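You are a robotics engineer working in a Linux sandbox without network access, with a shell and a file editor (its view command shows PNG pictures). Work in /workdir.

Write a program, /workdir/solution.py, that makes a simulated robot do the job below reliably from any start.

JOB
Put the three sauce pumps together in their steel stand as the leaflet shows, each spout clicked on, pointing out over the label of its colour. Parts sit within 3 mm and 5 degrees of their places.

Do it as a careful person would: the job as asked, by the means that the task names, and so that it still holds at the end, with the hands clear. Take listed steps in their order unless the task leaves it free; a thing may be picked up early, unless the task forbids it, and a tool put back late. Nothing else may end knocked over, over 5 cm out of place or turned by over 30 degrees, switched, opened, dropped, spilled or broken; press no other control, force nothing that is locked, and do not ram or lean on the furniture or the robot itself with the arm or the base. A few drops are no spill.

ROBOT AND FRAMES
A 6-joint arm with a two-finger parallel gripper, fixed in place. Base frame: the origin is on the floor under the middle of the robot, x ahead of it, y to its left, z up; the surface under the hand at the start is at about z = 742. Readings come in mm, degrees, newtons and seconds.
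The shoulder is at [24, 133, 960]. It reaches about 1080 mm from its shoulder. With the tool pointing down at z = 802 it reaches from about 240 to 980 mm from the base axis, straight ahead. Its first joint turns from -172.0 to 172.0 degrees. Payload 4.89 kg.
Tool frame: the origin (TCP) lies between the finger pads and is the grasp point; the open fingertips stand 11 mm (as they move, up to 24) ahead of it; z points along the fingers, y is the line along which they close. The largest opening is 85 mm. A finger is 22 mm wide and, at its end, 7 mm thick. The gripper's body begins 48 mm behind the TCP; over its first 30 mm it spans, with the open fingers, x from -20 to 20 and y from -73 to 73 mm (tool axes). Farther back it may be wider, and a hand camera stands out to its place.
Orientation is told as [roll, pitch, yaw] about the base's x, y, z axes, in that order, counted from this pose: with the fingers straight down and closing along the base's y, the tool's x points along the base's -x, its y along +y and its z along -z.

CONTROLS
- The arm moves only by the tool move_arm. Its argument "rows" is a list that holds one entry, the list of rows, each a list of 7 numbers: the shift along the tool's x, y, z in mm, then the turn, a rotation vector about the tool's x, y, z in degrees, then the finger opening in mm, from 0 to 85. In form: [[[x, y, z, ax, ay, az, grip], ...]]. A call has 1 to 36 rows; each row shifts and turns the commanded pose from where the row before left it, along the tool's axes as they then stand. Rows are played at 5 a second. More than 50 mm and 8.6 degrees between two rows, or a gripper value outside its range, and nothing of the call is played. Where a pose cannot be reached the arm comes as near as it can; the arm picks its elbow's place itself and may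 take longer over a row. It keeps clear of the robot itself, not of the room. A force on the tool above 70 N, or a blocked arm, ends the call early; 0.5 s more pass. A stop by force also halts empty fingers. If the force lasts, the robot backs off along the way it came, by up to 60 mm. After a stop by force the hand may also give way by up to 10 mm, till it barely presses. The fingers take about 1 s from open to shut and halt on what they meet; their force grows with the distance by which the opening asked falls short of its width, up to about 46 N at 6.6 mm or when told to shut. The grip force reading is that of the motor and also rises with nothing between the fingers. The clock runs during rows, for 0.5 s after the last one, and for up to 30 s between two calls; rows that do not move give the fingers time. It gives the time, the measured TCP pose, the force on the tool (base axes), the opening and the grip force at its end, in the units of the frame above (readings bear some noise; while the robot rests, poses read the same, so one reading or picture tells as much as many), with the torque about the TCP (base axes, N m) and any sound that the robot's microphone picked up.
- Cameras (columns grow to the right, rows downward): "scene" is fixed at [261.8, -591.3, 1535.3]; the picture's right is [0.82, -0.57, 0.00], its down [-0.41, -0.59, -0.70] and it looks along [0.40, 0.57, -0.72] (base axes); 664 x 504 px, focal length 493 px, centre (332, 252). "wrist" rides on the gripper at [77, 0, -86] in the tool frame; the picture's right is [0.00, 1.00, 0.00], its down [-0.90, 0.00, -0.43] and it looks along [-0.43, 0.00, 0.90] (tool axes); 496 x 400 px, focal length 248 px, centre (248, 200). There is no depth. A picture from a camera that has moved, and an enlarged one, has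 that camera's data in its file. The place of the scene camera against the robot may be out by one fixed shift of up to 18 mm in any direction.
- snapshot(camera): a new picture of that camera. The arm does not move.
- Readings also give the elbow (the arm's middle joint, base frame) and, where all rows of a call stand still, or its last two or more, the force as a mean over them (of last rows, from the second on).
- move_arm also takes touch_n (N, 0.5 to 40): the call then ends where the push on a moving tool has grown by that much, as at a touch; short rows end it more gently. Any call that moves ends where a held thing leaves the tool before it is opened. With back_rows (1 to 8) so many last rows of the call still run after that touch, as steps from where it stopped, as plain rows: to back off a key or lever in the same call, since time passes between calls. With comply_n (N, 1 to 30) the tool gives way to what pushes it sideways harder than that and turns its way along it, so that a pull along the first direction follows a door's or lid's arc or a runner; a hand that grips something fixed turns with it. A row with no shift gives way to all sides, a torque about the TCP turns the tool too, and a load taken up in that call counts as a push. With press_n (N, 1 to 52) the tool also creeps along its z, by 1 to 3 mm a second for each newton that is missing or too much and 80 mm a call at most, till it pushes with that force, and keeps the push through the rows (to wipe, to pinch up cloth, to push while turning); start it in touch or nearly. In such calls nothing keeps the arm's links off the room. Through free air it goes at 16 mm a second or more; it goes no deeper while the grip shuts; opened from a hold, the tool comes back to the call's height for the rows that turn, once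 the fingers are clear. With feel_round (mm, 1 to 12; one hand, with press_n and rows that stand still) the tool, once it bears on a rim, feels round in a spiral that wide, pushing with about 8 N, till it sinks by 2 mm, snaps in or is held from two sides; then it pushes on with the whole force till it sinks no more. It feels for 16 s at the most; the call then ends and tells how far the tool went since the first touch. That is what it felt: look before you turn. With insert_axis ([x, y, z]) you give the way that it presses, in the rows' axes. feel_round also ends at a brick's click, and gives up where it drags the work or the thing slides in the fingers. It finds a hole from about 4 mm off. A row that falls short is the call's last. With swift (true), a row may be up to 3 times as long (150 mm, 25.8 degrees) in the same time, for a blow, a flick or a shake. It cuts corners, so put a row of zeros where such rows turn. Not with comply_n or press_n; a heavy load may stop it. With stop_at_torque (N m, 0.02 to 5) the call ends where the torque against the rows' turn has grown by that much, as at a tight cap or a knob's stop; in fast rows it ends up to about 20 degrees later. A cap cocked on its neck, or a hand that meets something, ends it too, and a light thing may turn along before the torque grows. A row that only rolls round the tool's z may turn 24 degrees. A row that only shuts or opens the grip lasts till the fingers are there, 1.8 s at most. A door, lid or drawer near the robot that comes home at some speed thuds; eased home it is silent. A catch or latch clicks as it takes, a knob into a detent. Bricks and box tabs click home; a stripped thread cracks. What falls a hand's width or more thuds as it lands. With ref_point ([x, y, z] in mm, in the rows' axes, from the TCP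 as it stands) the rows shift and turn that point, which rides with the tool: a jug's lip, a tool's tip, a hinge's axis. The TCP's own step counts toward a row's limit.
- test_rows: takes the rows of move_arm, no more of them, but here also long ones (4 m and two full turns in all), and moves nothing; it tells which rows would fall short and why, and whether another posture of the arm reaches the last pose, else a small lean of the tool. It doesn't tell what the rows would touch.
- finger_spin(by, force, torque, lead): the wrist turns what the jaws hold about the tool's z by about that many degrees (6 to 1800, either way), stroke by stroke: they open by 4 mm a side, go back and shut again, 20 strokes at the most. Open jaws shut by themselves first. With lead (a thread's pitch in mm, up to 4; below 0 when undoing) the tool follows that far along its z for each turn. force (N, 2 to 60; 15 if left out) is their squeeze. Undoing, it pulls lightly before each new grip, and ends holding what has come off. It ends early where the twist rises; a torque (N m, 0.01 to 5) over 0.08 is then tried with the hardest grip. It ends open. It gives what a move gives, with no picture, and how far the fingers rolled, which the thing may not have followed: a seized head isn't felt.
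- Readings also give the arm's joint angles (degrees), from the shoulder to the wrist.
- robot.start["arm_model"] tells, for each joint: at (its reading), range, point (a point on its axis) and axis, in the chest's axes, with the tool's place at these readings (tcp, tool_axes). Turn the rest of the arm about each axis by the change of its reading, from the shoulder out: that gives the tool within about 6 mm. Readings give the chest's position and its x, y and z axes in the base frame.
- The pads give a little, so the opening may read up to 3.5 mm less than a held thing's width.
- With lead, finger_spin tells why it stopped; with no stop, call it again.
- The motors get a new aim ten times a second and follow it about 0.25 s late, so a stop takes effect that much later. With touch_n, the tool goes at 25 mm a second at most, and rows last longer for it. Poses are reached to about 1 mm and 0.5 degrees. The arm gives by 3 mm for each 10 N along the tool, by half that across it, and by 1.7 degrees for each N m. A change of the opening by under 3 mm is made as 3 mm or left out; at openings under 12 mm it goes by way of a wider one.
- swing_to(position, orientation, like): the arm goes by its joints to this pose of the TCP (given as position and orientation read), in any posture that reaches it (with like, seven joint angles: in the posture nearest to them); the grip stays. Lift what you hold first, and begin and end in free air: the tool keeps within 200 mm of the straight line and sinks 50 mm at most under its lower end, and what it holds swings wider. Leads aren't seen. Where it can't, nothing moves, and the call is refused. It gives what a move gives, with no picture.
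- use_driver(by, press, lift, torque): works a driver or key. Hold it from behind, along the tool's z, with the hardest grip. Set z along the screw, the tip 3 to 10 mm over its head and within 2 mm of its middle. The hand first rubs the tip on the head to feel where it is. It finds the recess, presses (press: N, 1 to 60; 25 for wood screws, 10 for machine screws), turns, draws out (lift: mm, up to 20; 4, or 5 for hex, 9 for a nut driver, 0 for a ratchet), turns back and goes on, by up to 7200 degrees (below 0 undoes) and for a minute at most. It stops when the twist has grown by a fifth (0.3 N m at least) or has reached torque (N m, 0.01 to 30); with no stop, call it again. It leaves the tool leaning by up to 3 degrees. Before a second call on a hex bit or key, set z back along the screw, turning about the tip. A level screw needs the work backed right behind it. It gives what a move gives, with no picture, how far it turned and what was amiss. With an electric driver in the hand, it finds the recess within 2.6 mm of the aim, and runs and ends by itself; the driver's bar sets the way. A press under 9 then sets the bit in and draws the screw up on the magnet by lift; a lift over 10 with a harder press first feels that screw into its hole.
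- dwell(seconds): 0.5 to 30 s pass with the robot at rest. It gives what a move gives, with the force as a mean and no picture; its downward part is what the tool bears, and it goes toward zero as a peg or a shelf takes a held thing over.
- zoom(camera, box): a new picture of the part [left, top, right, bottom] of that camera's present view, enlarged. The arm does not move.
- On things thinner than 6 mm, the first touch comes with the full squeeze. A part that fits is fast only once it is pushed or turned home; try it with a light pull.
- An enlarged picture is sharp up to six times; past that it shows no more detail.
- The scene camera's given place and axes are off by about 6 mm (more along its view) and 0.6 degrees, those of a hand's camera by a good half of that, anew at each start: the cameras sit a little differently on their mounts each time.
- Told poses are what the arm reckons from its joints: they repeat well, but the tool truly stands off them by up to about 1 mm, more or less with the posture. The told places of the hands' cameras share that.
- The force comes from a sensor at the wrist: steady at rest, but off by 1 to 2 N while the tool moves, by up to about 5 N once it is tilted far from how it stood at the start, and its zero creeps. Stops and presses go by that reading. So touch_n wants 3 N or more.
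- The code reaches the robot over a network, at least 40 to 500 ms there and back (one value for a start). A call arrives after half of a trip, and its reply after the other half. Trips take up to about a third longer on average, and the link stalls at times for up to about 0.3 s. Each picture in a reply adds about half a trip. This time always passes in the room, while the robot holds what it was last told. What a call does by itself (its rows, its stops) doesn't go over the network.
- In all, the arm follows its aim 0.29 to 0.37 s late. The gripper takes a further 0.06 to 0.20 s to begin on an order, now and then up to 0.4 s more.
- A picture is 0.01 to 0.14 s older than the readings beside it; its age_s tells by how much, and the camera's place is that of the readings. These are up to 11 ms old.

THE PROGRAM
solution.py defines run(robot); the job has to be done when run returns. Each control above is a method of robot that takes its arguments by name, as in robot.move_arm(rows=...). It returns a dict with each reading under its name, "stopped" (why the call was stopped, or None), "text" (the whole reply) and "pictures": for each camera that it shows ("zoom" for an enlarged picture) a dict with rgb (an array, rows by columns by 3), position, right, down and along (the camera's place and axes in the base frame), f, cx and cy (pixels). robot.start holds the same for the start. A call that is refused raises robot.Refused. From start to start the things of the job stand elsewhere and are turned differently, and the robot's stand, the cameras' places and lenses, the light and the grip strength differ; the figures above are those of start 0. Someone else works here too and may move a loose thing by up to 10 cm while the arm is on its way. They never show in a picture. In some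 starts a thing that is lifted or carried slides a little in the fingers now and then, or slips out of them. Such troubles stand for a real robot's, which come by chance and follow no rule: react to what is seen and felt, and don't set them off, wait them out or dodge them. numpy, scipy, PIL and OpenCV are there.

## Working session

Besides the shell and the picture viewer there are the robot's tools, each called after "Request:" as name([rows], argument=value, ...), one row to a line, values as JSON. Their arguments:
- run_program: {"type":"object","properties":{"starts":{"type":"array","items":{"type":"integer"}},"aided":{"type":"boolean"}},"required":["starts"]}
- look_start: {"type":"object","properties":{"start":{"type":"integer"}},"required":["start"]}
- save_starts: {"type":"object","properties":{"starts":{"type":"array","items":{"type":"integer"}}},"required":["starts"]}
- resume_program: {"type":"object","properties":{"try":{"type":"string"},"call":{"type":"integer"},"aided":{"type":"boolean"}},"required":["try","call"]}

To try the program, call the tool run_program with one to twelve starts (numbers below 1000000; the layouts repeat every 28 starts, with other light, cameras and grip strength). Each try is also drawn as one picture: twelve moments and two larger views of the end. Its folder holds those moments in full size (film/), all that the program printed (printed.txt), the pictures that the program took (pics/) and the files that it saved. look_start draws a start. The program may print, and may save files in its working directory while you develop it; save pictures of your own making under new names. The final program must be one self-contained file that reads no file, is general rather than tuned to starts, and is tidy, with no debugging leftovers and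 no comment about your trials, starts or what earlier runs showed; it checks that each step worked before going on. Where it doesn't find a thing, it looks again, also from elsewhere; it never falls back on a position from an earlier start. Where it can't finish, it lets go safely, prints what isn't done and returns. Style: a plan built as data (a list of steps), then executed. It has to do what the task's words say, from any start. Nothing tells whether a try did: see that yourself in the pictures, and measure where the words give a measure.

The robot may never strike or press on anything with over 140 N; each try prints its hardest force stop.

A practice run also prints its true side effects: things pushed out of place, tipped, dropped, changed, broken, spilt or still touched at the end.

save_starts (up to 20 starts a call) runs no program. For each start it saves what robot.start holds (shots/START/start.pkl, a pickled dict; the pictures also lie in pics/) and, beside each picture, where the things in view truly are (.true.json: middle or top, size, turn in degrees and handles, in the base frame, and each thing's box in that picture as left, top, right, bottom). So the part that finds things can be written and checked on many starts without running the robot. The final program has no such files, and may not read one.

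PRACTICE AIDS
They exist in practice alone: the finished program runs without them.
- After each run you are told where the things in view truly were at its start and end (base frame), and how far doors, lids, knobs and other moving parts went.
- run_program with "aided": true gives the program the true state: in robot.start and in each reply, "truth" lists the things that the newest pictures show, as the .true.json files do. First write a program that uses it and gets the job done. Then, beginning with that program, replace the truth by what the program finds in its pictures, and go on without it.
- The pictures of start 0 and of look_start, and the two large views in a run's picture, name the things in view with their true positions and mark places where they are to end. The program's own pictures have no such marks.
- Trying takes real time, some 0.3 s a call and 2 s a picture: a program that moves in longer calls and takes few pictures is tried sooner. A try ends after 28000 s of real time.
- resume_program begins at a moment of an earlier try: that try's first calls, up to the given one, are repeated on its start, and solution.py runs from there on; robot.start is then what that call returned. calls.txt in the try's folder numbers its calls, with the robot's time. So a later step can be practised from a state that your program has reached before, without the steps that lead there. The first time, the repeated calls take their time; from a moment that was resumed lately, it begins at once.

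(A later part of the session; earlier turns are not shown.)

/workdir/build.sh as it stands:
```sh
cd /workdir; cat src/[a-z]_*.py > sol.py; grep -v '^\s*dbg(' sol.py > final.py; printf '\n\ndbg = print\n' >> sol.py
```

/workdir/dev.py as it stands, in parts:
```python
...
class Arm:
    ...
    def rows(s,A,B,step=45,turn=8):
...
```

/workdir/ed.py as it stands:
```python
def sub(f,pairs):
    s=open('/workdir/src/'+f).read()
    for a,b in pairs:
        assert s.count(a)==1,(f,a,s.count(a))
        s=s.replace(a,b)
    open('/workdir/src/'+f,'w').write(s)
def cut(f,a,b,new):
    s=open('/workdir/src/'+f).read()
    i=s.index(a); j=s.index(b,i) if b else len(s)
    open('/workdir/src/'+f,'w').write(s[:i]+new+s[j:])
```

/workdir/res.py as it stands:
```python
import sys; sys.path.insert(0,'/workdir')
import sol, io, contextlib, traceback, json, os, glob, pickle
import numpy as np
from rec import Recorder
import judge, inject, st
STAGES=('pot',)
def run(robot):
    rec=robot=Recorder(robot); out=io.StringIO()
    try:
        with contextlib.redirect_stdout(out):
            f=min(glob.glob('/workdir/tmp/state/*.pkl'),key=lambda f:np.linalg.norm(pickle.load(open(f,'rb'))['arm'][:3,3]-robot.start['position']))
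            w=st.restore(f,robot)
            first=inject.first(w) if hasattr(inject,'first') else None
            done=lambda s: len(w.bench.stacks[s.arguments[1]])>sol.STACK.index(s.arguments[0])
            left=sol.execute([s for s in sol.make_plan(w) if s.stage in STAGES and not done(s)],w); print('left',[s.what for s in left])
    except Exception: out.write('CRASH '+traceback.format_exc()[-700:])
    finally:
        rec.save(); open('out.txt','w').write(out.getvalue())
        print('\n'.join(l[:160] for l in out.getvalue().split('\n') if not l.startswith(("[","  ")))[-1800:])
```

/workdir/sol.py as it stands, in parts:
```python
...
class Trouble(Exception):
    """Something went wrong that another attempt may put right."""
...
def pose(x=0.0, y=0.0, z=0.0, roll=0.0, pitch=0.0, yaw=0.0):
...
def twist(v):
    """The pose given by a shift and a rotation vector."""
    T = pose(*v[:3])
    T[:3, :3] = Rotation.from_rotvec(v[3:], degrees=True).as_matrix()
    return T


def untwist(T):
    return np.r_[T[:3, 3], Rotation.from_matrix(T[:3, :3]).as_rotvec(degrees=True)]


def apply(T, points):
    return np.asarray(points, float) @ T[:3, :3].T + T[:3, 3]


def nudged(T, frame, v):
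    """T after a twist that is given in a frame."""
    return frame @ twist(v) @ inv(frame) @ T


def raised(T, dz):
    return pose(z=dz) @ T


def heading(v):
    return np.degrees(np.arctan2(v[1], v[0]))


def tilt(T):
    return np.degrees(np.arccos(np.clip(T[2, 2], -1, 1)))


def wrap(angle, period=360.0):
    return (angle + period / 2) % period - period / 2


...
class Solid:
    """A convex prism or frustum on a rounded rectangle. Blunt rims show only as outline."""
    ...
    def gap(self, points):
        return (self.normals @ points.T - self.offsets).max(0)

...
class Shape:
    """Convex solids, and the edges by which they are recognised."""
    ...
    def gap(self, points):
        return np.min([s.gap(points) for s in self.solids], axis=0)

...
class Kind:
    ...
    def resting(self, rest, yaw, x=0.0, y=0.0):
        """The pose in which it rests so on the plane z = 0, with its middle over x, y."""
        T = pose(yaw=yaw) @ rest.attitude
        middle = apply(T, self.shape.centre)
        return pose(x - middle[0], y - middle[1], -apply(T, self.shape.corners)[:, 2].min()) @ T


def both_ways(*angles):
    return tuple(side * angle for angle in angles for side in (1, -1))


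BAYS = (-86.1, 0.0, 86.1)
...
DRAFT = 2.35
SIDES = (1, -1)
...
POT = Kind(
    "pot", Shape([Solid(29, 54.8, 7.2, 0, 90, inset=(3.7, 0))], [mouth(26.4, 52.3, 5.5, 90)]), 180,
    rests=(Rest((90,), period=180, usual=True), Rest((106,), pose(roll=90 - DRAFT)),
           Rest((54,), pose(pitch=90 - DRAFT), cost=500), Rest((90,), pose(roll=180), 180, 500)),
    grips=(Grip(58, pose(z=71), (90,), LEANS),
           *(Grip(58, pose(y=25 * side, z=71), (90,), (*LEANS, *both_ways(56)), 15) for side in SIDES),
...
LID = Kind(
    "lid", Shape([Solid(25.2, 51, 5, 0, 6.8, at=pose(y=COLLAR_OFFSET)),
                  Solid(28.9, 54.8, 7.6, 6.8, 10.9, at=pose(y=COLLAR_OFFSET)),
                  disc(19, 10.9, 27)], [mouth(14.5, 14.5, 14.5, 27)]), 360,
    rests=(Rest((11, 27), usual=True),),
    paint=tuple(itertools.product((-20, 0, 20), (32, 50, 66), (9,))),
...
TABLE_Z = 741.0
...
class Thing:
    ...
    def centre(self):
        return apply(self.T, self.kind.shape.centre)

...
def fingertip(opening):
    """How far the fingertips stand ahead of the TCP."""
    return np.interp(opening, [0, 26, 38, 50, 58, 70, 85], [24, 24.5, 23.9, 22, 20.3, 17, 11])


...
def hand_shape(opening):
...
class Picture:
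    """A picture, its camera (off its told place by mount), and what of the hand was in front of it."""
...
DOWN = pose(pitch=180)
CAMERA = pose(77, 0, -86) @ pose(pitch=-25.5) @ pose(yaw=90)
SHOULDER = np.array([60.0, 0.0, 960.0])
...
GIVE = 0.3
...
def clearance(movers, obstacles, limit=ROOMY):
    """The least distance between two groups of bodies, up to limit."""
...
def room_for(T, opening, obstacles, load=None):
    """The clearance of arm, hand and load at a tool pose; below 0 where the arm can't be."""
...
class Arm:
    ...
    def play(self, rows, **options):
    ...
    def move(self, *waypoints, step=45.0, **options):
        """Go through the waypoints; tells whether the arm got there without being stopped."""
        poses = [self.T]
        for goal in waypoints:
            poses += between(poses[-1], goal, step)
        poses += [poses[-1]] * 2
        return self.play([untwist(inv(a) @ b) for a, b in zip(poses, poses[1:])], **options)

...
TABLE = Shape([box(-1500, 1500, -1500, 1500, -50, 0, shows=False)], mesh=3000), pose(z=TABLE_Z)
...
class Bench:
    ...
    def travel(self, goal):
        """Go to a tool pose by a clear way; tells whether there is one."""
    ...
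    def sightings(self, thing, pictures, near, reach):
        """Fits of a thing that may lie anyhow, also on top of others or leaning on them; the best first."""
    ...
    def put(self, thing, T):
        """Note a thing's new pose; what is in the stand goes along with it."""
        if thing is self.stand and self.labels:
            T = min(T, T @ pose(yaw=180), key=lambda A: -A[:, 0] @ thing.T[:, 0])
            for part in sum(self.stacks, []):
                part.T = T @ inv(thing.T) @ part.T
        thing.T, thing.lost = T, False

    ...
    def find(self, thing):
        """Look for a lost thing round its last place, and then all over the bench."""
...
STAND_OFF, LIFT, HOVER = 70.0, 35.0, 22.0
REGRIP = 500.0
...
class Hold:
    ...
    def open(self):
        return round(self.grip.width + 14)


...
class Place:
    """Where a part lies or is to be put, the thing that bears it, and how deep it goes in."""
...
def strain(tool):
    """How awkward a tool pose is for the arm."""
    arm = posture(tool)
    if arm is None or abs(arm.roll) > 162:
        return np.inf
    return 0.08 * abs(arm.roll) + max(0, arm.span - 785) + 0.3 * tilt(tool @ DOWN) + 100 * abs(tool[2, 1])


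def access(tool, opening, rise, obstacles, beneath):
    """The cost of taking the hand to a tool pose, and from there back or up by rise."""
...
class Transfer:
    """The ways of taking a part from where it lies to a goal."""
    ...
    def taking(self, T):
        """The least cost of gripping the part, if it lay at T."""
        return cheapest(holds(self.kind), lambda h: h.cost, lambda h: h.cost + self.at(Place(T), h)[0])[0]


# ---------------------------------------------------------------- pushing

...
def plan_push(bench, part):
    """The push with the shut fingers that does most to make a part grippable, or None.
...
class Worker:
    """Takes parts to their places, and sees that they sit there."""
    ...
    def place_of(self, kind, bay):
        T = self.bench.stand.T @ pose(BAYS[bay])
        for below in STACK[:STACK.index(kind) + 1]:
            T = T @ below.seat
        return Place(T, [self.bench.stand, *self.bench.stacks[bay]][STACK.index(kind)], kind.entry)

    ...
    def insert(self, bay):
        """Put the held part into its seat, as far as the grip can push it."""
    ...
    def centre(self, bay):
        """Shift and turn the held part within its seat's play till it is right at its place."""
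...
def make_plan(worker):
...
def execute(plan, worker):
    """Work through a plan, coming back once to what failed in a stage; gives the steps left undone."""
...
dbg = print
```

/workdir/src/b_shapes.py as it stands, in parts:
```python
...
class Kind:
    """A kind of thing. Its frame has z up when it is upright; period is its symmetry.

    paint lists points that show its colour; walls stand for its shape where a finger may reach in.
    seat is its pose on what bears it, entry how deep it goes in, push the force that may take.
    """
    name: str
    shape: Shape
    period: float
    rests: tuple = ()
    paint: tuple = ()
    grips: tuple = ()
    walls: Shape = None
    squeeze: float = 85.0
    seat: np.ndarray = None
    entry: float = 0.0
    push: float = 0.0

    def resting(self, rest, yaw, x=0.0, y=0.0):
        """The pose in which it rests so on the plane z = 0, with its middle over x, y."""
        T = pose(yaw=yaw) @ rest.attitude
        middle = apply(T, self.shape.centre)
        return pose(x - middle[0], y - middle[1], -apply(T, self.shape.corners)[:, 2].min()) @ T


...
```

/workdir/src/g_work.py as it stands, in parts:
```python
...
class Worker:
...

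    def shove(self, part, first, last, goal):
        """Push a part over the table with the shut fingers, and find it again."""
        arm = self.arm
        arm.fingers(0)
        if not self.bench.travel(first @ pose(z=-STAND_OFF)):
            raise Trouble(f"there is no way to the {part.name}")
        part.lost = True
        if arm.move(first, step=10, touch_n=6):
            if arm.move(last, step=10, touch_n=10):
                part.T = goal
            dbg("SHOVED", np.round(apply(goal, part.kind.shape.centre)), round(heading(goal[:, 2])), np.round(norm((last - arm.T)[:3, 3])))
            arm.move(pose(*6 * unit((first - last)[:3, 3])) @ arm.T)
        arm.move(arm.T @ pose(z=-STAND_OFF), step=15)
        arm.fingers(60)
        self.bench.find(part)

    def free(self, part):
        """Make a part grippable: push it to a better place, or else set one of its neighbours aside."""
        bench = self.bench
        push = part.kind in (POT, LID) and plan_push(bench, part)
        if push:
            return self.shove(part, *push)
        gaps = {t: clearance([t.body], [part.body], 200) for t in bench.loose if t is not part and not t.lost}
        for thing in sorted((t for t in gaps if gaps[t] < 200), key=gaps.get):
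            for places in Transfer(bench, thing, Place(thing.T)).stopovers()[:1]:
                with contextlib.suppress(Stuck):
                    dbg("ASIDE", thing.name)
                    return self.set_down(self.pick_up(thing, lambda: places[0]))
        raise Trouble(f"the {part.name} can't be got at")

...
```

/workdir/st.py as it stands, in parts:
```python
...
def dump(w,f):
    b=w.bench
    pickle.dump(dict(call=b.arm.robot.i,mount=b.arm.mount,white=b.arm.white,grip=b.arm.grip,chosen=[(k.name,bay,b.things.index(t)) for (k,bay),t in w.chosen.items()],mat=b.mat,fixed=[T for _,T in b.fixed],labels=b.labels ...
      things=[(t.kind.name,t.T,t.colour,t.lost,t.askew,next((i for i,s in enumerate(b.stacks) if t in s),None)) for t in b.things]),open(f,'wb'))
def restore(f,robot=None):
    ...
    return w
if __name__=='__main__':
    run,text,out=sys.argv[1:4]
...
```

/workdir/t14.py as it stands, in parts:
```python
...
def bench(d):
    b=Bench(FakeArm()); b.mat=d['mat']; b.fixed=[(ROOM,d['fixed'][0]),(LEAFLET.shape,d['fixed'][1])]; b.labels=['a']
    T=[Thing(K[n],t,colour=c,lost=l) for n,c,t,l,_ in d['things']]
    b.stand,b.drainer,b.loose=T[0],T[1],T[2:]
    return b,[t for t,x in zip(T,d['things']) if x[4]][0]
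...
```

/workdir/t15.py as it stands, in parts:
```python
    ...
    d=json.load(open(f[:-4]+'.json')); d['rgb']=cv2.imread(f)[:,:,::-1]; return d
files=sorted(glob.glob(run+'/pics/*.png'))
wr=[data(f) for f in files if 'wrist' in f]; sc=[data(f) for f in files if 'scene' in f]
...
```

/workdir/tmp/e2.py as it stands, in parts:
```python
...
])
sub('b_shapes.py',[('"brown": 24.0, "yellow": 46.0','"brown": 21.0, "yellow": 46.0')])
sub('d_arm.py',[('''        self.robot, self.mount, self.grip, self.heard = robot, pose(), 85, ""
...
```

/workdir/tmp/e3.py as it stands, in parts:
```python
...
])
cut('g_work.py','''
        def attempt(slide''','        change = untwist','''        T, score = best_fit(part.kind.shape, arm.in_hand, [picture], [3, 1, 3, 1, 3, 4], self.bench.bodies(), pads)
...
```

View /workdir/tmp/m.png

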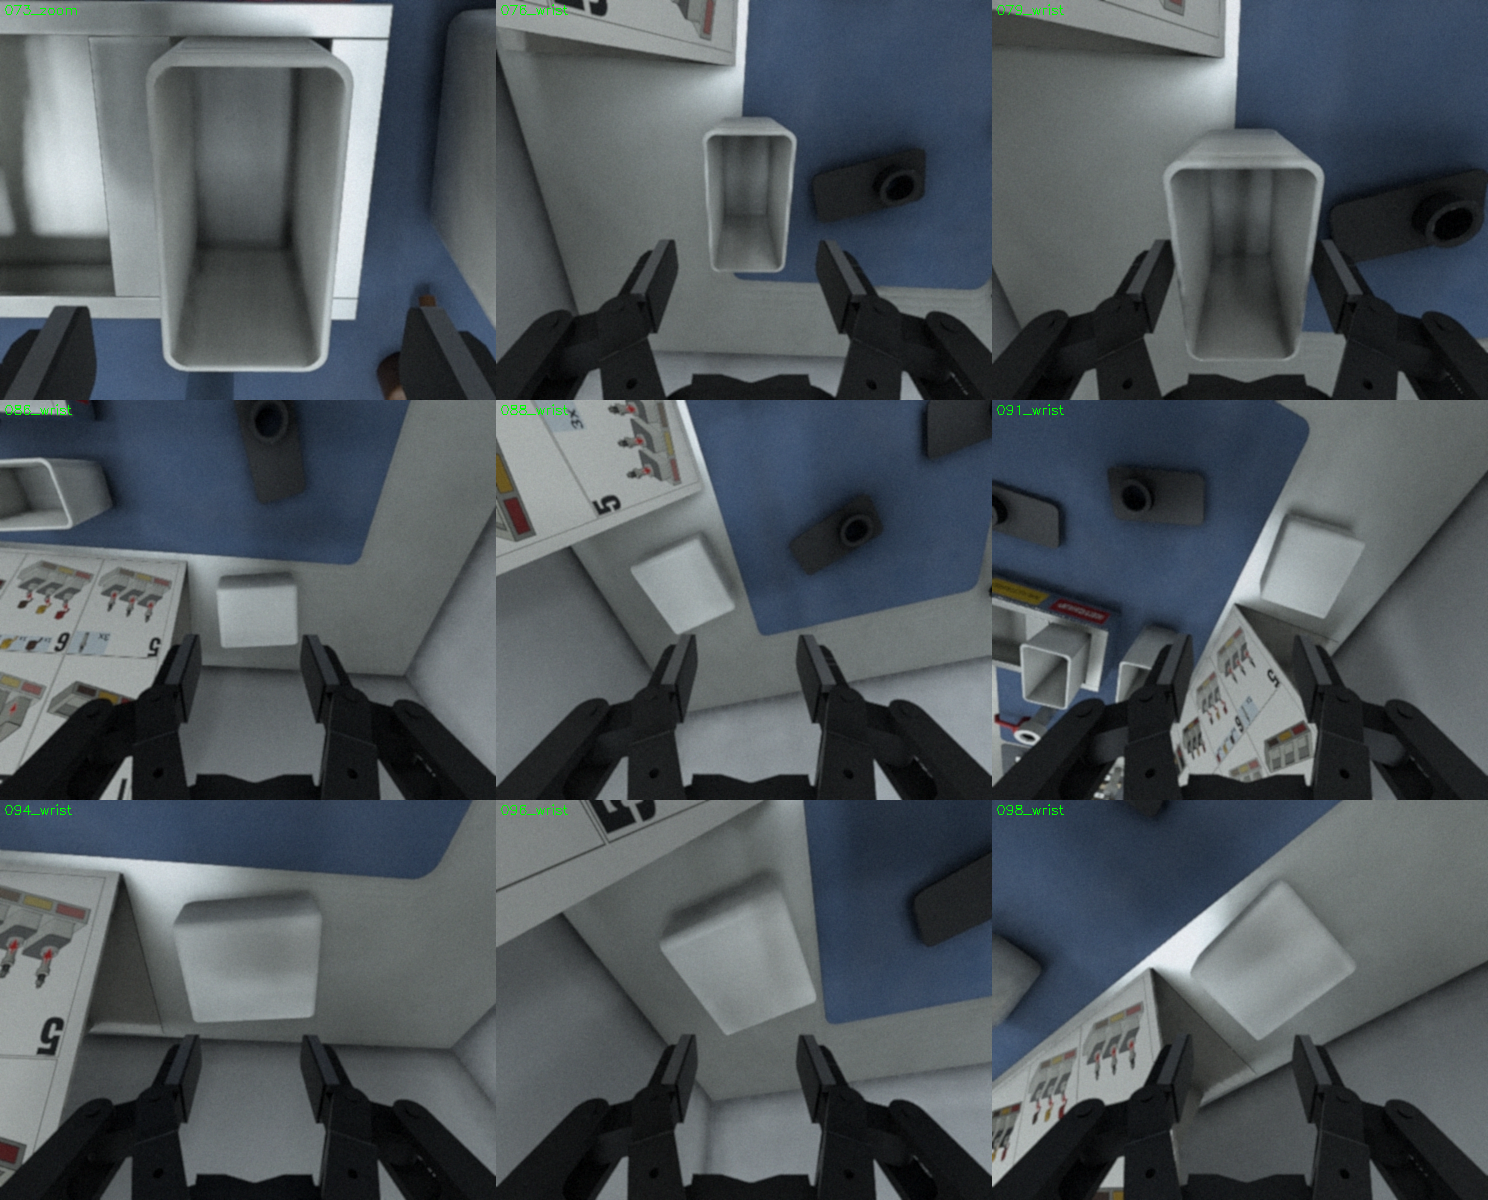

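```bash
cd /workdir; cat > fake.py <<'E'
"""replay a try that has no log: pictures from its folder, moves integrated; dumps the state after find_parts"""
import sys,glob,json,cv2,numpy as np,sol,st
from sol import *
def load(f):
    d=json.load(open(f[:-4]+'.json')); d['rgb']=cv2.imread(f)[:,:,::-1]; return d
class Fake:
    class Refused(Exception): pass
    def __init__(s,run):
        s.files=sorted(glob.glob(run+'/pics/*.png')); s.i=0
        sc,wr=load(s.files.pop(0)),load(s.files.pop(0))
        s.T=Picture(wr).told@inv(CAMERA); s.op=85.
        s.start=dict(s.reply(),pictures=dict(scene=sc,wrist=wr))
    def reply(s):
        r=Rotation.from_matrix((s.T@inv(DOWN))[:3,:3]).as_euler('xyz',degrees=True)
        return dict(position=s.T[:3,3],orientation=r,opening=s.op,ft_force=[0,0,0],stopped=None,text='')
    def move_arm(s,rows,**k):
        s.i+=1
        for r in rows[0]: s.T=s.T@twist(np.array(r[:6])); s.op=r[6]
        return s.reply()
    def snapshot(s,camera):
        s.i+=1; f=s.files.pop(0); assert camera in f,(f,camera)
        d=load(f)
        if camera=='wrist': print(f[-13:],np.round(norm((Picture(d).told@inv(CAMERA)-s.T)[:3,3])),end=' ')
        return dict(pictures={camera:d})
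if __name__=='__main__':
    w=Worker(Fake(sys.argv[1])); execute(make_plan(w)[:3],w); st.dump(w,sys.argv[2])
E
mkdir -p tmp/base; (python fake.py runs/032_start100 tmp/base/s100.pkl | cut -c1-700 &  python fake.py runs/032_start102 tmp/base/s102.pkl | cut -c1-700; wait)
```

```text
003_wrist.png 0.0 006_wrist.png 1.0 008_wrist.png 1.0 011_wrist.png 1.0 013_wrist.png 1.0 016_wrist.png 1.0 018_wrist.png 2.0 021_wrist.png 1.0 024_wrist.png 2.0 026_wrist.png 1.0 029_wrist.png 1.0 031_wrist.png 1.0    stand 0.39 0.74 4 [ 0.4 -3.5 -0.7  0.2 -0.2 -0.2]
   parts [('stand', 0.39), ('drainer', 0.6), ('pot', 0.63), ('pot', 0.6), ('pot', 0.45), ('lid', 0.66), ('lid', 0.57), ('lid', 0.56), ('barrel', 0.57), ('barrel', 0.55), ('barrel', 0.54), ('plunger', 0.41), ('plunger', 0.38), ('plunger', 0.0), ('red spout', 0.56), ('brown spout', 0.47), ('yellow spout', 0.64)]
034_wrist.png 703.0 038_wrist.png 514.0 
003_wrist.png 1.0 006_wrist.png 1.0 009_wrist.png 0.0 011_wrist.png 1.0 014_wrist.png 1.0 016_wrist.png 1.0 019_wrist.png 1.0 021_wrist.png 1.0 024_wrist.png 2.0 028_wrist.png 1.0 031_wrist.png 1.0 033_wrist.png 1.0    stand 0.39 0.69 4 [-0.8  0.1 -4.8  0.4 -0.1  0. ]
   parts [('stand', 0.39), ('drainer', 0.53), ('pot', 0.55), ('pot', 0.47), ('pot', 0.47), ('lid', 0.5), ('lid', 0.46), ('lid', 0.44), ('barrel', 0.66), ('barrel', 0.45), ('barrel', 0.37), ('plunger', 0.36), ('plunger', 0.0), ('plunger', 0.0), ('red spout', 0.47), ('brown spout', 0.46), ('yellow spout', 0.48)]
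037_wrist.png 1.0 039_wrist.png 1.0 042_wrist.png 1.0 044_wrist.png 1.0 047_wrist.png 1.0 049_wrist.png 1.0 052_wrist.png 1.0 054_wrist.png 1.0    parts [('stand', 0.39), ('drainer', 0.53), ('pot', 0.55), ('pot', 0.47), ('pot', 0.47), ('lid', 0.5), ('lid', 0.46), ('lid', 0.44), ('barrel', 0.66), ('barrel', 0.45), ('barrel', 0.37), ('plunger', 0.36), ('plunger', 0.41), ('plunger', 0.36), ('red spout', 0.47), ('brown spout', 0.46), ('yellow spout', 0.48)]Traceback (most recent call last):
  File "/workdir/fake.py", line 26, in <module>
    w=Worker(Fake(sys.argv[1])); execute(make_plan(w)[:3],w); st.dump(w,sys.argv[2])
                                 ~~~~~~~^^^^^^^^^^^^^^^^^^^^
  File "/workdir/sol.py", line 1812, in execute
    if step in left and carry_out(step, worker):
                        ~~~~~~~~~^^^^^^^^^^^^^^
  File "/workdir/sol.py", line 1798, in carry_out
    step.action(*step.arguments)
    ~~~~~~~~~~~^^^^^^^^^^^^^^^^^
  File "/workdir/sol.py", line 1018, in find_parts
    pictures = self.sweep() if again else self.overview
               ~~~~~~~~~~^^
  File "/workdir/sol.py", line 974, in sweep
    for picture in self.view(apply(self.mat, [x + shift, y + shift, 0]), distance)]
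                   ~~~~~~~~~^^^^^^^^^^^^^^^^^^^^^^^^^^^^^^^^^^^^^^^^^^^^^^^^^^^^^^
  File "/workdir/sol.py", line 960, in view
    return [self.arm.picture()]
            ~~~~~~~~~~~~~~~~^^
  File "/workdir/sol.py", line 885, in picture
    data = self.call("snapshot", camera="wrist")["pictures"]["wrist"]
           ~~~~~~~~~^^^^^^^^^^^^^^^^^^^^^^^^^^^^
  File "/workdir/sol.py", line 834, in call
    return getattr(self.robot, control)(**arguments)
           ~~~~~~~~~~~~~~~~~~~~~~~~~~~~^^^^^^^^^^^^^
  File "/workdir/fake.py", line 21, in snapshot
    s.i+=1; f=s.files.pop(0); assert camera in f,(f,camera)
                                     ^^^^^^^^^^^
AssertionError: ('runs/032_start102/pics/043_zoom.png', 'wrist')
```

```bash
cd /workdir; python - <<'E'
s=open('fake.py').read()
s=s.replace("if camera=='wrist': print(f[-13:],np.round(norm((Picture(d).told@inv(CAMERA)-s.T)[:3,3])),end=' ')","assert camera!='wrist' or norm((Picture(d).told@inv(CAMERA)-s.T)[:3,3])<20")
s=s.replace("execute(make_plan(w)[:3],w); st.dump","\n    try: execute(make_plan(w)[:3],w)\n    except AssertionError: w.bench.fixed=w.bench.fixed[:2]\n    st.dump").replace("); \n","),\n").replace("w=Worker(Fake(sys.argv[1])),","w=Worker(Fake(sys.argv[1]))")
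open('fake.py','w').write(s)
E
python fake.py runs/032_start102 tmp/base/s102.pkl >/dev/null; cat > t22.py <<'E'
import st,fake,sys
from sol import *
np.set_printoptions(suppress=True,precision=1,linewidth=180)
def pics(w,run,ns):
    o=[]
    for n in ns:
        d=fake.load(f'{run}/pics/{n:03d}_wrist.png'); p=Picture(d,w.arm.mount,w.arm.white); p.hand=(hand_shape(72),p.told@inv(CAMERA)); o.append(p)
    return o
def seat(w,part,bay):
    part.T=w.place_of(part.kind,bay).T; part.lost=False; w.bench.loose.remove(part); w.bench.stacks[bay].append(part); w.chosen[part.kind,bay]=part
def near(w,kind,x,y): return min((t for t in w.bench.loose if t.kind is kind and t.T is not None),key=lambda t:norm(t.centre[:2]-[x,y]))
def bay_at(w,x,y): return min(range(3),key=lambda b:norm((w.bench.stand.T@pose(BAYS[b]))[:2,3]-[x,y]))
class R: i=0
if __name__=='__main__':
    w=st.restore('tmp/base/s100.pkl'); b=w.bench; w.arm.robot=R
    seat(w,near(w,POT,810,18),bay_at(w,695,5))
    p=near(w,POT,877,252); p.lost=True; w.chosen[POT,1]=p
    P=pics(w,'runs/032_start100',(94,96,98))
    s=b.sightings(p,P,np.array([1000,290,770.]),60)[0]; print(s.centre,s.score,s.T,inv(b.mat)@s.T, inv(b.mat)@b.fixed[1][1])
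    b.put(p,s.T); w.arm.T=P[-1].told@inv(CAMERA); w.arm.grip=72; st.dump(w,'tmp/base/s100_77.pkl')
    P=pics(w,'runs/032_start100',(117,119,121)); p.lost=True
    s=b.sightings(p,P,np.array([1000,290,770.]),60)[0]; print(s.centre,s.score,inv(b.mat)@s.T)
    w=st.restore('tmp/base/s102.pkl'); b=w.bench; w.arm.robot=R
    for x,y in ((644,-505),(753,-387),(900,-217)): seat(w,near(w,POT,x,y),[len(s) for s in b.stacks].index(0))
    seat(w,near(w,LID,566,-287),bay_at(w,521,-436)); seat(w,near(w,LID,675,-222),bay_at(w,464,-500))
    p=near(w,LID,801,-87); p.T=raised(LID.resting(LID.rests[0],0,654,-250),TABLE_Z); p.lost=True; w.chosen[LID,bay_at(w,408,-566)]=p
    w.arm.T=pics(w,'runs/032_start102',(313,))[0].told@inv(CAMERA); w.arm.grip=0; st.dump(w,'tmp/base/s102_270.pkl')
E
python t22.py
```

```text
[950.  262.6 767.9] 0.6966408774812393 [[  0.   -0.1   1.  905.5]
 [  0.    1.    0.1 256.7]
 [ -1.   -0.    0.  765.9]
 [  0.    0.    0.    1. ]] [[  0.   -0.1   1.  182.9]
 [  0.    1.    0.1 255.9]
 [ -1.   -0.    0.   24.9]
 [  0.    0.    0.    1. ]] [[  1.   -0.    0.  173.9]
 [  0.    1.   -0.  -50.6]
 [ -0.    0.    1.   -0. ]
 [  0.    0.    0.    1. ]]
[1032.9  290.9  768.1] 0.5594032135243954 [[  0.   -0.5   0.9 271.4]
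 [  0.    0.9   0.5 267.7]
 [ -1.    0.    0.   25.1]
 [  0.    0.    0.    1. ]]
```

```bash
cd /workdir; cat > solution.py <<'E'
import sys; sys.path.insert(0,'/workdir')
import st
from sol import *
np.set_printoptions(suppress=True,precision=1,linewidth=180)
def run(robot):
    w=st.restore('/workdir/tmp/base/s100_77.pkl',robot); arm,b=w.arm,w.bench; p=w.chosen[POT,1]
    def tell(s):
        r=robot.snapshot(camera='wrist'); t=min((t for t in r['truth'] if 'pot' in t['name']),key=lambda t:norm(np.array(t['centre'])-arm.T[:3,3]))
        print(s,np.round(arm.T[:3,3]),round(heading(arm.T[:,1])-90),arm.force-tare,t['centre'],t['yaw'],t['tilt'],arm.stopped)
    face=p.T@pose(-27.15,0,45)@pose(pitch=-90-DRAFT)   # z out of the upper face
    face=face@pose(yaw=-heading(face[:,0])+0)
    tool=face@pose(pitch=-22)@DOWN@pose(z=-fingertip(70)-4)
    arm.grip=70; print(b.travel(tool@pose(z=-50)),face[:3,2]); tare=arm.force.copy()
    arm.move(raised(tool,8)); arm.move(raised(tool,-10),step=4,touch_n=5); tell('touch')
    T=raised(arm.T,-GIVE*(10-(arm.force-tare)[2])); arm.move(T); tell('press')
    def go(v,name):
        nonlocal T
        c=pose(*apply(T,[0,0,fingertip(70)]))
        G=[nudged(T,c,np.array(v)*k/6) for k in range(1,7)]
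        arm.T=T; arm.move(*G,step=8); T=G[-1]; tell(name)
    go([0,20,0,0,0,0],'side')
    go([0,0,0,0,0,30],'turn')
    go([0,0,0,0,0,-30],'back')
    go([-40,0,0,0,0,0],'pull')
    go([-40,0,0,0,0,0],'pull')
    go([0,0,0,0,0,40],'turn')
    arm.move(raised(arm.T,60)); tell('end')
E
```

```text
(no output)
```

Request:
resume_program(try="032_start100", call=77, aided=true)

```text
start 100: the program ran to its end; ended at 250 s after 20 calls; force stops 0; side effects: none; picture: runs/033_start100/film.png
truly, at the start (base frame, mm): sauce pump stand middle [610.0, 1.0, 766.0], turned -178.0 degrees; sauce pot middle [810.0, 18.0, 786.0], turned 6.0 degrees; pump lid middle [592.0, 169.0, 755.0], turned -85.0 degrees; pump barrel middle [683.0, -121.0, 796.0], turned -164.0 degrees; pump plunger middle [700.0, -321.0, 798.0], turned -98.0 degrees; sauce pot middle [877.0, 252.0, 786.0], turned 3.0 degrees; pump lid middle [751.0, 261.0, 755.0], turned -70.0 degrees; pump barrel middle [470.0, -134.0, 794.0], turned -118.0 degrees; pump plunger middle [762.0, -329.0, 798.0], turned -98.0 degrees; sauce pot middle [741.0, 394.0, 786.0], turned 64.0 degrees; pump lid middle [499.0, 370.0, 753.0], turned 161.0 degrees; pump barrel middle [901.0, -353.0, 794.0], turned -83.0 degrees; pump plunger middle [823.0, -337.0, 798.0], turned -98.0 degrees; red spout middle [593.0, -280.0, 755.0], turned -100.0 degrees; yellow spout middle [486.0, -253.0, 754.0], turned -71.0 degrees; brown spout middle [795.0, -109.0, 755.0], turned 180.0 degrees
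truly, at the end (base frame, mm): sauce pump stand middle [610.0, 1.0, 766.0], turned -178.0 degrees; sauce pot middle [810.0, 18.0, 786.0], turned 6.0 degrees; pump lid middle [592.0, 169.0, 755.0], turned -85.0 degrees; pump barrel middle [683.0, -121.0, 796.0], turned -164.0 degrees; pump plunger middle [700.0, -321.0, 798.0], turned -98.0 degrees; sauce pot middle [931.0, 278.0, 767.0], turned 1.0 degrees; pump lid middle [751.0, 261.0, 755.0], turned -70.0 degrees; pump barrel middle [470.0, -134.0, 794.0], turned -118.0 degrees; pump plunger middle [762.0, -329.0, 798.0], turned -98.0 degrees; sauce pot middle [695.0, 5.0, 794.0], turned 2.0 degrees; pump lid middle [499.0, 370.0, 753.0], turned 161.0 degrees; pump barrel middle [901.0, -353.0, 794.0], turned -83.0 degrees; pump plunger middle [823.0, -337.0, 798.0], turned -98.0 degrees; red spout middle [593.0, -280.0, 755.0], turned -100.0 degrees; yellow spout middle [486.0, -253.0, 754.0], turned -71.0 degrees; brown spout middle [795.0, -109.0, 755.0], turned 180.0 degrees
True [-0.1 -0.   1. ]
touch [939. 263. 813.] 0 [-0.5  0.4  1.2] [950.0, 262.0, 767.0] 8.0 88 stopped in row 5: the force on the tool changed by as much as was asked; the commanded pose now lies on the row's line, as far along as the tool got
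press [940. 263. 813.] 0 [-0.9  0.3  5.3] [950.0, 262.0, 767.0] 8.0 88 None
side [939. 281. 813.] 0 [-1.3 -1.9  5.7] [949.0, 279.0, 767.0] 7.0 88 None
turn [940. 278. 813.] 30 [-1.2  0.   2.5] [959.0, 281.0, 767.0] 17.0 88 None
back [939. 281. 813.] 0 [ 0.5 -0.8  4.8] [949.0, 279.0, 767.0] 7.0 88 None
pull [900. 281. 814.] 0 [2.3 0.1 6.6] [926.0, 277.0, 772.0] 0.0 82 None
pull [858. 281. 810.] 0 [0.1 0.2 0.2] [929.0, 277.0, 767.0] 0.0 88 None
turn [860. 276. 811.] 40 [-0.6  0.9  0.5] [931.0, 278.0, 767.0] 1.0 88 None
end [860. 277. 870.] 40 [ 0.3  0.6 -0.5] [931.0, 278.0, 767.0] 1.0 88 None
```

```bash
cd /workdir; python - <<'E'
s=open('solution.py').read()
a=s.index("    arm.move(raised(tool,8))"); b=s.index("    def go(")
s=s[:a]+"""    arm.move(raised(tool,8)); arm.move(raised(tool,-10),step=3,touch_n=12); tell('touch')
    T=arm.T
    for _ in range(2):
        T=raised(T,-GIVE*(18-(arm.force-tare)[2])); arm.play([untwist(inv(Cmd[0])@T)]+[np.zeros(6)]*2) if 0 else None
    T=raised(tool,-7); arm.move(T); tell('press')
"""+s[b:]
a=s.index("    go([0,20"); b=s.index("    arm.move(raised(arm.T,60))")
s=s[:a]+"""    go([0,40,0,0,0,0],'side')
    go([0,0,0,0,0,-30],'turn')
    go([0,0,0,0,0,-30],'turn')
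    go([0,0,0,0,0,-25],'turn')
    go([-30,0,0,0,0,0],'pull')
    go([-30,0,0,0,0,0],'pull')
    go([-40,0,0,0,0,0],'pull')
    go([0,0,0,0,0,40],'turn')
"""+s[b:]
s=s.replace("arm.force-tare,t['centre']","arm.force-tare,np.round(r['wrist_torque'],2).tolist() if 'wrist_torque' in r else '',t['centre']")
open('solution.py','w').write(s)
E
grep -n "commanded" -r runs/031_start36/out.txt | head -2; python - <<'E'
import pickle
log=pickle.load(open('/workdir/runs/031_start36/log.pkl','rb'))
print(log[60][2]['text'][:900]); print(log[60][2].keys())
E
```

```text
time_s: 149.6
position: [955.5, 291.7, 825.3]
orientation: [0.2, -10.8, 7.4]
ft_force: [-0.3, 0.0, 0.3]
mean force: [-0.05, 0.09, 0.16]
wrist_torque: [0.02, -0.02, 0.0]
opening: 72.4
finger_force: 0.2
joint angles: [9.9, 70.6, 0.0, 27.8, 109.2, 90.2, 2.4]
elbow: [454.0, 75.8, 1101.0]
joints allow a turn about the tool's z of: [170.0, -170.0]
chest position: [0.2, 0.0, 960.1]
chest axes: [[1.0, 0.0, 0.0], [0.0, 1.0, 0.0], [0.0, 0.0, 1.0]]
dict_keys(['stopped', 'text', 'time_s', 'position', 'orientation', 'ft_force', 'mean force', 'wrist_torque', 'opening', 'finger_force', 'joint angles', 'elbow', "joints allow a turn about the tool's z of", 'chest position', 'chest axes', 'truth', 'pictures'])
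```

Request:
resume_program(try="032_start100", call=77, aided=true)

```text
start 100: the program ran to its end; ended at 255 s after 24 calls; force stops 0; side effects: none; picture: runs/034_start100/film.png
truly, at the start (base frame, mm): sauce pump stand middle [610.0, 1.0, 766.0], turned -178.0 degrees; sauce pot middle [810.0, 18.0, 786.0], turned 6.0 degrees; pump lid middle [592.0, 169.0, 755.0], turned -85.0 degrees; pump barrel middle [683.0, -121.0, 796.0], turned -164.0 degrees; pump plunger middle [700.0, -321.0, 798.0], turned -98.0 degrees; sauce pot middle [877.0, 252.0, 786.0], turned 3.0 degrees; pump lid middle [751.0, 261.0, 755.0], turned -70.0 degrees; pump barrel middle [470.0, -134.0, 794.0], turned -118.0 degrees; pump plunger middle [762.0, -329.0, 798.0], turned -98.0 degrees; sauce pot middle [741.0, 394.0, 786.0], turned 64.0 degrees; pump lid middle [499.0, 370.0, 753.0], turned 161.0 degrees; pump barrel middle [901.0, -353.0, 794.0], turned -83.0 degrees; pump plunger middle [823.0, -337.0, 798.0], turned -98.0 degrees; red spout middle [593.0, -280.0, 755.0], turned -100.0 degrees; yellow spout middle [486.0, -253.0, 754.0], turned -71.0 degrees; brown spout middle [795.0, -109.0, 755.0], turned 180.0 degrees
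truly, at the end (base frame, mm): sauce pump stand middle [610.0, 1.0, 766.0], turned -178.0 degrees; sauce pot middle [810.0, 18.0, 786.0], turned 6.0 degrees; pump lid middle [592.0, 169.0, 755.0], turned -85.0 degrees; pump barrel middle [683.0, -121.0, 796.0], turned -164.0 degrees; pump plunger middle [700.0, -321.0, 798.0], turned -98.0 degrees; sauce pot middle [941.0, 295.0, 767.0], turned -14.0 degrees; pump lid middle [751.0, 261.0, 755.0], turned -70.0 degrees; pump barrel middle [470.0, -134.0, 794.0], turned -118.0 degrees; pump plunger middle [762.0, -329.0, 798.0], turned -98.0 degrees; sauce pot middle [695.0, 5.0, 794.0], turned 2.0 degrees; pump lid middle [499.0, 370.0, 753.0], turned 161.0 degrees; pump barrel middle [901.0, -353.0, 794.0], turned -83.0 degrees; pump plunger middle [823.0, -337.0, 798.0], turned -98.0 degrees; red spout middle [593.0, -280.0, 755.0], turned -100.0 degrees; yellow spout middle [486.0, -253.0, 754.0], turned -71.0 degrees; brown spout middle [795.0, -109.0, 755.0], turned 180.0 degrees
True [-0.1 -0.   1. ]
touch [940. 262. 813.] 0 [0.1 0.2 1.6]  [950.0, 262.0, 767.0] 8.0 88 stopped in row 8: the force on the tool changed by as much as was asked; the commanded pose now lies on the row's line, as far along as the tool got
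press [940. 262. 813.] 0 [-1.3 -0.5 10.2]  [950.0, 262.0, 767.0] 8.0 88 None
side [941. 300. 814.] 0 [-0.9 -3.9 10.1]  [951.0, 298.0, 767.0] 8.0 88 None
turn [941. 306. 814.] -30 [-0.8 -1.5 11.6]  [949.0, 301.0, 767.0] -10.0 88 None
turn [942. 309. 814.] -47 [-0.3 -0.2  0.8]  [949.0, 302.0, 767.0] -14.0 88 stopped in row 4: the held thing left the tool; the commanded pose is now the measured one
turn [943. 310. 814.] -64 [1.2 0.2 2. ]  [956.0, 300.0, 767.0] -20.0 88 None
pull [914. 299. 813.] -64 [2.4 0.6 2.5]  [944.0, 294.0, 767.0] -19.0 88 None
pull [886. 288. 812.] -64 [1.2 0.7 0.6]  [942.0, 294.0, 767.0] -16.0 88 None
pull [849. 272. 811.] -63 [ 0.2  0.5 -0.9]  [941.0, 295.0, 767.0] -14.0 88 None
turn [846. 269. 811.] -24 [-0.2  0.1  0. ]  [941.0, 295.0, 767.0] -14.0 88 None
end [846. 268. 871.] -24 [-0.1  0.2 -0.6]  [941.0, 295.0, 767.0] -14.0 88 None
```

```bash
cd /workdir; cat > solution.py <<'E'
import sys; sys.path.insert(0,'/workdir')
import st
from sol import *
np.set_printoptions(suppress=True,precision=2,linewidth=180)
def run(robot):
    w=st.restore('/workdir/tmp/base/s100_77.pkl',robot); arm,b=w.arm,w.bench; p=w.chosen[POT,1]
    note=arm.note
    def n2(r): note(r); arm.r=r
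    arm.note=n2
    def truth():
        r=robot.snapshot(camera='wrist'); return min((t for t in r['truth'] if 'pot' in t['name']),key=lambda t:norm(np.array(t['centre'])-arm.T[:3,3]))
    def trial(name,op,lean,force,v,at=50,aim=0):
        t=truth(); P=raised(POT.resting(POT.rests[2],t['yaw'],*t['centre'][:2]),740)
        face=P@pose(-(25.3+3.7*at/90),0,at)@pose(pitch=-90-DRAFT); face=face@pose(yaw=-heading(face[:,0])+aim)
        tool=face@pose(pitch=-lean)@DOWN@pose(z=-fingertip(op)-11*np.tan(np.radians(lean)))
        arm.grip=op; arm.move(raised(arm.T,20),raised(tool,25)); tare=arm.force.copy(); tq=np.array(arm.r['wrist_torque'])
        arm.move(raised(tool,-10),step=3,touch_n=5); z0=arm.T[2,3]-tool[2,3]
        arm.play([np.zeros(6)]*5,press_n=force); f0=arm.force-tare; q0=np.array(arm.r['wrist_torque'])-tq
        T=arm.T; c=pose(*apply(T,[0,0,fingertip(op)+11*np.tan(np.radians(lean))])); G=[T]+[nudged(T,c,np.array(v)*k/10) for k in range(1,11)]
        arm.play([untwist(inv(a)@b) for a,b in zip(G,G[1:])]+[np.zeros(6)]*2,press_n=force)
        u=truth(); print(name,op,lean,force,v,'z0 %.1f'%z0,f0,q0,'|',arm.force-tare,np.array(arm.r['wrist_torque'])-tq,'hand',round(heading(arm.T[:,1])-heading(T[:,1])),'pot',np.array(u['centre'])-t['centre'],u['yaw']-t['yaw'],(arm.stopped or '')[:40])
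        arm.move(raised(arm.T,30))
    trial('side',70,22,8,[25,45,0,0,0,0])
    trial('turn',78,22,25,[0,0,0,0,0,-30],aim=8)
    trial('turn',70,22,10,[0,0,0,0,0,30],aim=-15)
    trial('turn',70,35,25,[0,0,0,0,0,-40],aim=20)
    trial('turn',78,35,40,[0,0,0,0,0,-40],aim=20)
    trial('turn',70,35,15,[0,0,0,0,0,-60],aim=30)
E
```

```text
(no output)
```

Request:
resume_program(try="032_start100", call=77, aided=true)

```text
start 100: the program ran to its end; ended at 305 s after 42 calls; force stops 0; side effects: none; picture: runs/035_start100/film.png
truly, at the start (base frame, mm): sauce pump stand middle [610.0, 1.0, 766.0], turned -178.0 degrees; sauce pot middle [810.0, 18.0, 786.0], turned 6.0 degrees; pump lid middle [592.0, 169.0, 755.0], turned -85.0 degrees; pump barrel middle [683.0, -121.0, 796.0], turned -164.0 degrees; pump plunger middle [700.0, -321.0, 798.0], turned -98.0 degrees; sauce pot middle [877.0, 252.0, 786.0], turned 3.0 degrees; pump lid middle [751.0, 261.0, 755.0], turned -70.0 degrees; pump barrel middle [470.0, -134.0, 794.0], turned -118.0 degrees; pump plunger middle [762.0, -329.0, 798.0], turned -98.0 degrees; sauce pot middle [741.0, 394.0, 786.0], turned 64.0 degrees; pump lid middle [499.0, 370.0, 753.0], turned 161.0 degrees; pump barrel middle [901.0, -353.0, 794.0], turned -83.0 degrees; pump plunger middle [823.0, -337.0, 798.0], turned -98.0 degrees; red spout middle [593.0, -280.0, 755.0], turned -100.0 degrees; yellow spout middle [486.0, -253.0, 754.0], turned -71.0 degrees; brown spout middle [795.0, -109.0, 755.0], turned 180.0 degrees
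truly, at the end (base frame, mm): sauce pump stand middle [610.0, 1.0, 766.0], turned -178.0 degrees; sauce pot middle [810.0, 18.0, 786.0], turned 6.0 degrees; pump lid middle [592.0, 169.0, 755.0], turned -85.0 degrees; pump barrel middle [683.0, -121.0, 796.0], turned -164.0 degrees; pump plunger middle [700.0, -321.0, 798.0], turned -98.0 degrees; sauce pot middle [1013.0, 329.0, 767.0], turned -33.0 degrees; pump lid middle [751.0, 261.0, 755.0], turned -70.0 degrees; pump barrel middle [470.0, -134.0, 794.0], turned -118.0 degrees; pump plunger middle [762.0, -329.0, 798.0], turned -98.0 degrees; sauce pot middle [695.0, 5.0, 794.0], turned 2.0 degrees; pump lid middle [499.0, 370.0, 753.0], turned 161.0 degrees; pump barrel middle [901.0, -353.0, 794.0], turned -83.0 degrees; pump plunger middle [823.0, -337.0, 798.0], turned -98.0 degrees; red spout middle [593.0, -280.0, 755.0], turned -100.0 degrees; yellow spout middle [486.0, -253.0, 754.0], turned -71.0 degrees; brown spout middle [795.0, -109.0, 755.0], turned 180.0 degrees
side 70 22 8 [25, 45, 0, 0, 0, 0] z0 -0.5 [-2.5 -0.4  6.1] [ 0.06 -0.06  0.02] | [-1.  -1.8  4.7] [-0.06 -0.05  0.03] hand 0 pot [26. 44.  0.] -1.0 
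turn 78 22 25 [0, 0, 0, 0, 0, -30] z0 -0.1 [-6.2 -1.1 21.2] [ 0.    0.22 -0.03] | [-1.2 -5.  27.9] [-0.62  0.58 -0.02] hand -30 pot [4. 5. 0.] -3.0 
turn 70 22 10 [0, 0, 0, 0, 0, 30] z0 -0.2 [-3.3  0.3  7.9] [-0.14  0.08 -0.07] | [0.9 1.  9. ] [ 0.1  -0.03 -0.15] hand 30 pot [6. 0. 0.] 8.0 
turn 70 35 25 [0, 0, 0, 0, 0, -40] z0 0.0 [-5.1 -2.7 19.4] [0.03 0.01 0.07] | [ 2.8 -7.2 31.9] [-0.89 -0.02  0.39] hand -40 pot [9. 6. 0.] -6.0 
turn 78 35 40 [0, 0, 0, 0, 0, -40] z0 0.5 [-4.2  0.4 24.6] [0.2  0.21 0.12] | [  4.7 -11.6  53.7] [-1.8   0.56  0.44] hand -40 pot [13.  4.  0.] -2.0 
turn 70 35 15 [0, 0, 0, 0, 0, -60] z0 0.1 [-4.7 -1.2 13.4] [0.02 0.15 0.02] | [ 0.8 -1.6  4.7] [ 0.25 -0.07  0.01] hand -53 pot [8. 5. 0.] -34.0 stopped in row 11: the held thing left t
```

```bash
cd /workdir; cat > t23.py <<'E'
import st,time
from sol import *
np.set_printoptions(suppress=True,precision=1,linewidth=180)
w=st.restore('tmp/base/s100_77.pkl'); b=w.bench; p=w.chosen[POT,1]
t=time.time(); a,z,T=plan_push(b,p); print(time.time()-t)
M=inv(b.mat)
print('tip from',apply(M@a,[0,0,24]),'to',apply(M@z,[0,0,24]),'tool z',a[:3,2],'y',a[:3,1]); print('pot from',apply(M,p.centre),heading(p.T[:,2]),'to',apply(M@T,POT.shape.centre),heading(T[:,2]))
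tr=Transfer(b,p,Place(p.T))
for x,y in ((228,262),(265,300),(265,380),(235,380),(300,300),(100,300),(100,100)):
    print(x,y,[yaw for yaw in range(0,360,15) if tr.taking(b.mat@POT.resting(POT.rests[2],yaw,x,y))<np.inf])
E
python t23.py
```

```text
3.222503900527954
tip from [168.6 209.7  20.5] to [302.5 227.2  20.5] tool z [ 0.5 -0.4 -0.8] y [0.6 0.8 0. ]
pot from [227.5 261.7  26.9] 7.452940225198676 to [301.5 292.9  26.9] 65.18977429859468
228 262 [120, 135, 150, 180, 255]
265 300 [135, 150, 165, 195, 240, 255]
265 380 [150, 180, 225, 255]
235 380 [180, 240, 255, 270]
300 300 [135, 150, 165, 195, 240]
100 300 [165, 210, 225, 240, 255, 270, 285, 300]
100 100 [75, 90, 105, 120, 135, 165, 180, 240, 255, 300]
```

```bash
cd /workdir; rm -rf tmp/src_035; cp -r src tmp/src_035; cat ed.py; python - <<'E'
s=open('src/f_grips.py').read()
a=s.index("# ---------------------------------------------------------------- pushing")
s=s[:a]+'''# ---------------------------------------------------------------- dragging

KERB = Shape([Solid(165, 390, 15, -50, 50)], spacing=500, mesh=500)


def drag_holds(part):
    """Ways of dragging a fallen pot: the opening, the tool's pose, and the sense in which that turns it.

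    One fingertip presses on its top near a corner; the other reaches down beside it and pushes it round.
    """
    shape, ahead = part.kind.shape, heading(part.T[:, np.argmin(abs(part.T[2, :3]))])
    for side, sense, lean in itertools.product((0, 90, 180, 270), SIDES, (0, *both_ways(18, 34))):
        frame = pose(*part.centre, yaw=ahead + side)
        depth, width, _ = apply(inv(frame) @ part.T, shape.corners).max(0)
        plumb = apply(frame, [[depth - 19, sense * (22 - width), z] for z in range(60, 0, -1)])
        top = plumb[np.argmax(shape.gap(apply(inv(part.T), plumb)) < 0.5)]
        opening = round(1.5 * width - 10)
        slope = sense * np.degrees(np.arcsin(17 / opening))
        fingertip_corner = pose(11 * np.sign(lean), -sense * opening / 2, fingertip(opening))
        for skew in range(12, 50, 4):
            tool = (pose(*top, yaw=ahead + side - sense * skew) @ pose(roll=-slope) @ pose(pitch=-lean) @ DOWN
                    @ inv(fingertip_corner))
            if clearance([(hand_shape(opening), raised(tool, 5))], [part.body]) > 3:
                yield opening, tool, sense
                break


def plan_drag(bench, part):
    """The drag that does most to make a fallen pot grippable, or None.

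    Gives the opening, the tool's poses on the way, and the pose that the pot is to have then.
    """
    transfer, shape, bodies = Transfer(bench, part, Place(part.T)), part.kind.shape, bench.bodies(part)
    fences = [(body, min(room - 1.5, 3)) for body in [*bodies, (KERB, bench.mat)]
              if (room := clearance([part.body], [body])) > -6 or body[0] is not KERB]

    def way_to_go(T):
        centre = apply(T, shape.centre)
        return (abs(wrap(heading(T[:, 2]) - heading(SHOULDER - centre))) + 0.2 * abs(norm(centre - SHOULDER) - 600)
                - 0.5 * clearance([(shape, T)], bodies, 60))

    @lru_cache(maxsize=None)
    def way(x, y, turn):
        """The motions that shift the pot by x, y and then turn it, or None where something is in the way."""
        if turn:
            before = way(x, y, turn - np.sign(turn) * 15)
            motions = [pose(*part.centre + [x, y, 0], yaw=turn) @ pose(*-part.centre)]
        else:
            before, motions = [], [pose(*shift) for shift in np.linspace(0, [x, y], int(np.hypot(x, y) / 20) + 2)[1:]]
        clear = before is not None and all(clearance([(shape, M @ part.T)], [body], 4) > least
                                           for M in motions for body, least in fences)
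        return before + motions if clear else None

    def cost(move):
        T = way(*move)[-1] @ part.T
        left, effort = way_to_go(T), 0.1 * np.hypot(*move[:2]) + 0.2 * abs(move[2])
        return effort + min(transfer.taking(T), REGRIP + 3 * left if left < way_to_go(part.T) - 10 else np.inf)

    shifts = (0, *both_ways(20, 45, 80, 125))
    costs = {move: cost(move) for move in itertools.product(shifts, shifts, range(-120, 121, 30)) if way(*move)}
    starts = sorted((h for h in drag_holds(part) if access(h[1], h[0], LIFT, bodies, [TABLE]) < np.inf),
                    key=lambda h: strain(h[1]))
    for move in sorted((m for m in costs if costs[m] < np.inf), key=costs.get):
        for opening, tool, sense in starts:
            poses = [tool] + [M @ tool for M in way(*move)]
            if (sense * move[2] >= 0 and max(map(strain, poses)) < np.inf
                    and access(poses[-1], opening, LIFT, bodies, [TABLE]) < np.inf
                    and all(room_for(T, opening, bodies) > 2 for T in poses)):
                return opening, poses, way(*move)[-1] @ part.T
    return None
'''
open('src/f_grips.py','w').write(s)
E
sh build.sh; cat > t23.py <<'E'
import st,time
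from sol import *
np.set_printoptions(suppress=True,precision=0,linewidth=180)
w=st.restore('tmp/base/s100_77.pkl'); b=w.bench; p=w.chosen[POT,1]
M=inv(b.mat); print(len(list(drag_holds(p))))
for k in range(4):
    if Transfer(b,p,Place(p.T)).taking(p.T)<np.inf: break
    t=time.time(); o,poses,T=plan_drag(b,p); print(time.time()-t)
    print(o,len(poses),'tilt',tilt(poses[0]@DOWN),'pot from',apply(M,p.centre),heading(p.T[:,2]),'to',apply(M@T,POT.shape.centre),heading(T[:,2])); p.T=T
E
python t23.py
```

```text
def sub(f,pairs):
    s=open('/workdir/src/'+f).read()
    for a,b in pairs:
        assert s.count(a)==1,(f,a,s.count(a))
        s=s.replace(a,b)
    open('/workdir/src/'+f,'w').write(s)
def cut(f,a,b,new):
    s=open('/workdir/src/'+f).read()
    i=s.index(a); j=s.index(b,i) if b else len(s)
    open('/workdir/src/'+f,'w').write(s[:i]+new+s[j:])
40
1.6979289054870605
59 9 tilt 16.746369583012314 pot from [228. 262.  27.] 7.452940225198676 to [248. 282.  27.] 97.45294022519869
2.858431339263916
72 5 tilt 22.457010183842545 pot from [248. 282.  27.] 97.45294022519869 to [268. 262.  27.] 127.45294022519867
```

```bash
cd /workdir; python - <<'E'
from ed import *
cut('g_work.py','    def shove(self','        gaps = {t:','''    def drag(self, part, opening, poses, goal):
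        """Drag a part over the table under a fingertip, and find it again."""
        arm = self.arm
        arm.grip = opening
        if not self.bench.travel(poses[0] @ pose(z=-STAND_OFF)):
            raise Trouble(f"there is no way to the {part.name}")
        part.lost = True
        arm.move(raised(poses[0], 10), step=10, touch_n=6)
        arm.move(raised(poses[0], -6), step=3, touch_n=4)
        height = (arm.T - poses[0])[2, 3]
        if abs(height) < 5 and arm.move(*[raised(T, height - 5) for T in poses], step=10, touch_n=20):
            part.T = goal
        dbg("DRAGGED", round(height, 1), np.round(apply(goal, part.kind.shape.centre)), round(heading(goal[:, 2])), arm.force, arm.stopped)
        arm.move(raised(arm.T, 12), step=6)
        arm.move(arm.T @ pose(z=-STAND_OFF), step=15)
        self.bench.find(part)

    def free(self, part):
        """Make a part grippable: drag it to a better place, or else set one of its neighbours aside."""
        bench = self.bench
        dragging = part.kind is POT and tilt(part.T) > 45 and plan_drag(bench, part)
        if dragging:
            return self.drag(part, *dragging)
''')
sub('b_shapes.py',[("    squeeze: float = 85.0\n","    squeeze: float = 7.5\n")])
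E
sh build.sh; rm -f tmp/state/*; cp tmp/base/s100_77.pkl tmp/base/s102_270.pkl tmp/state/; cp res.py solution.py
```

```text
(no output)
```

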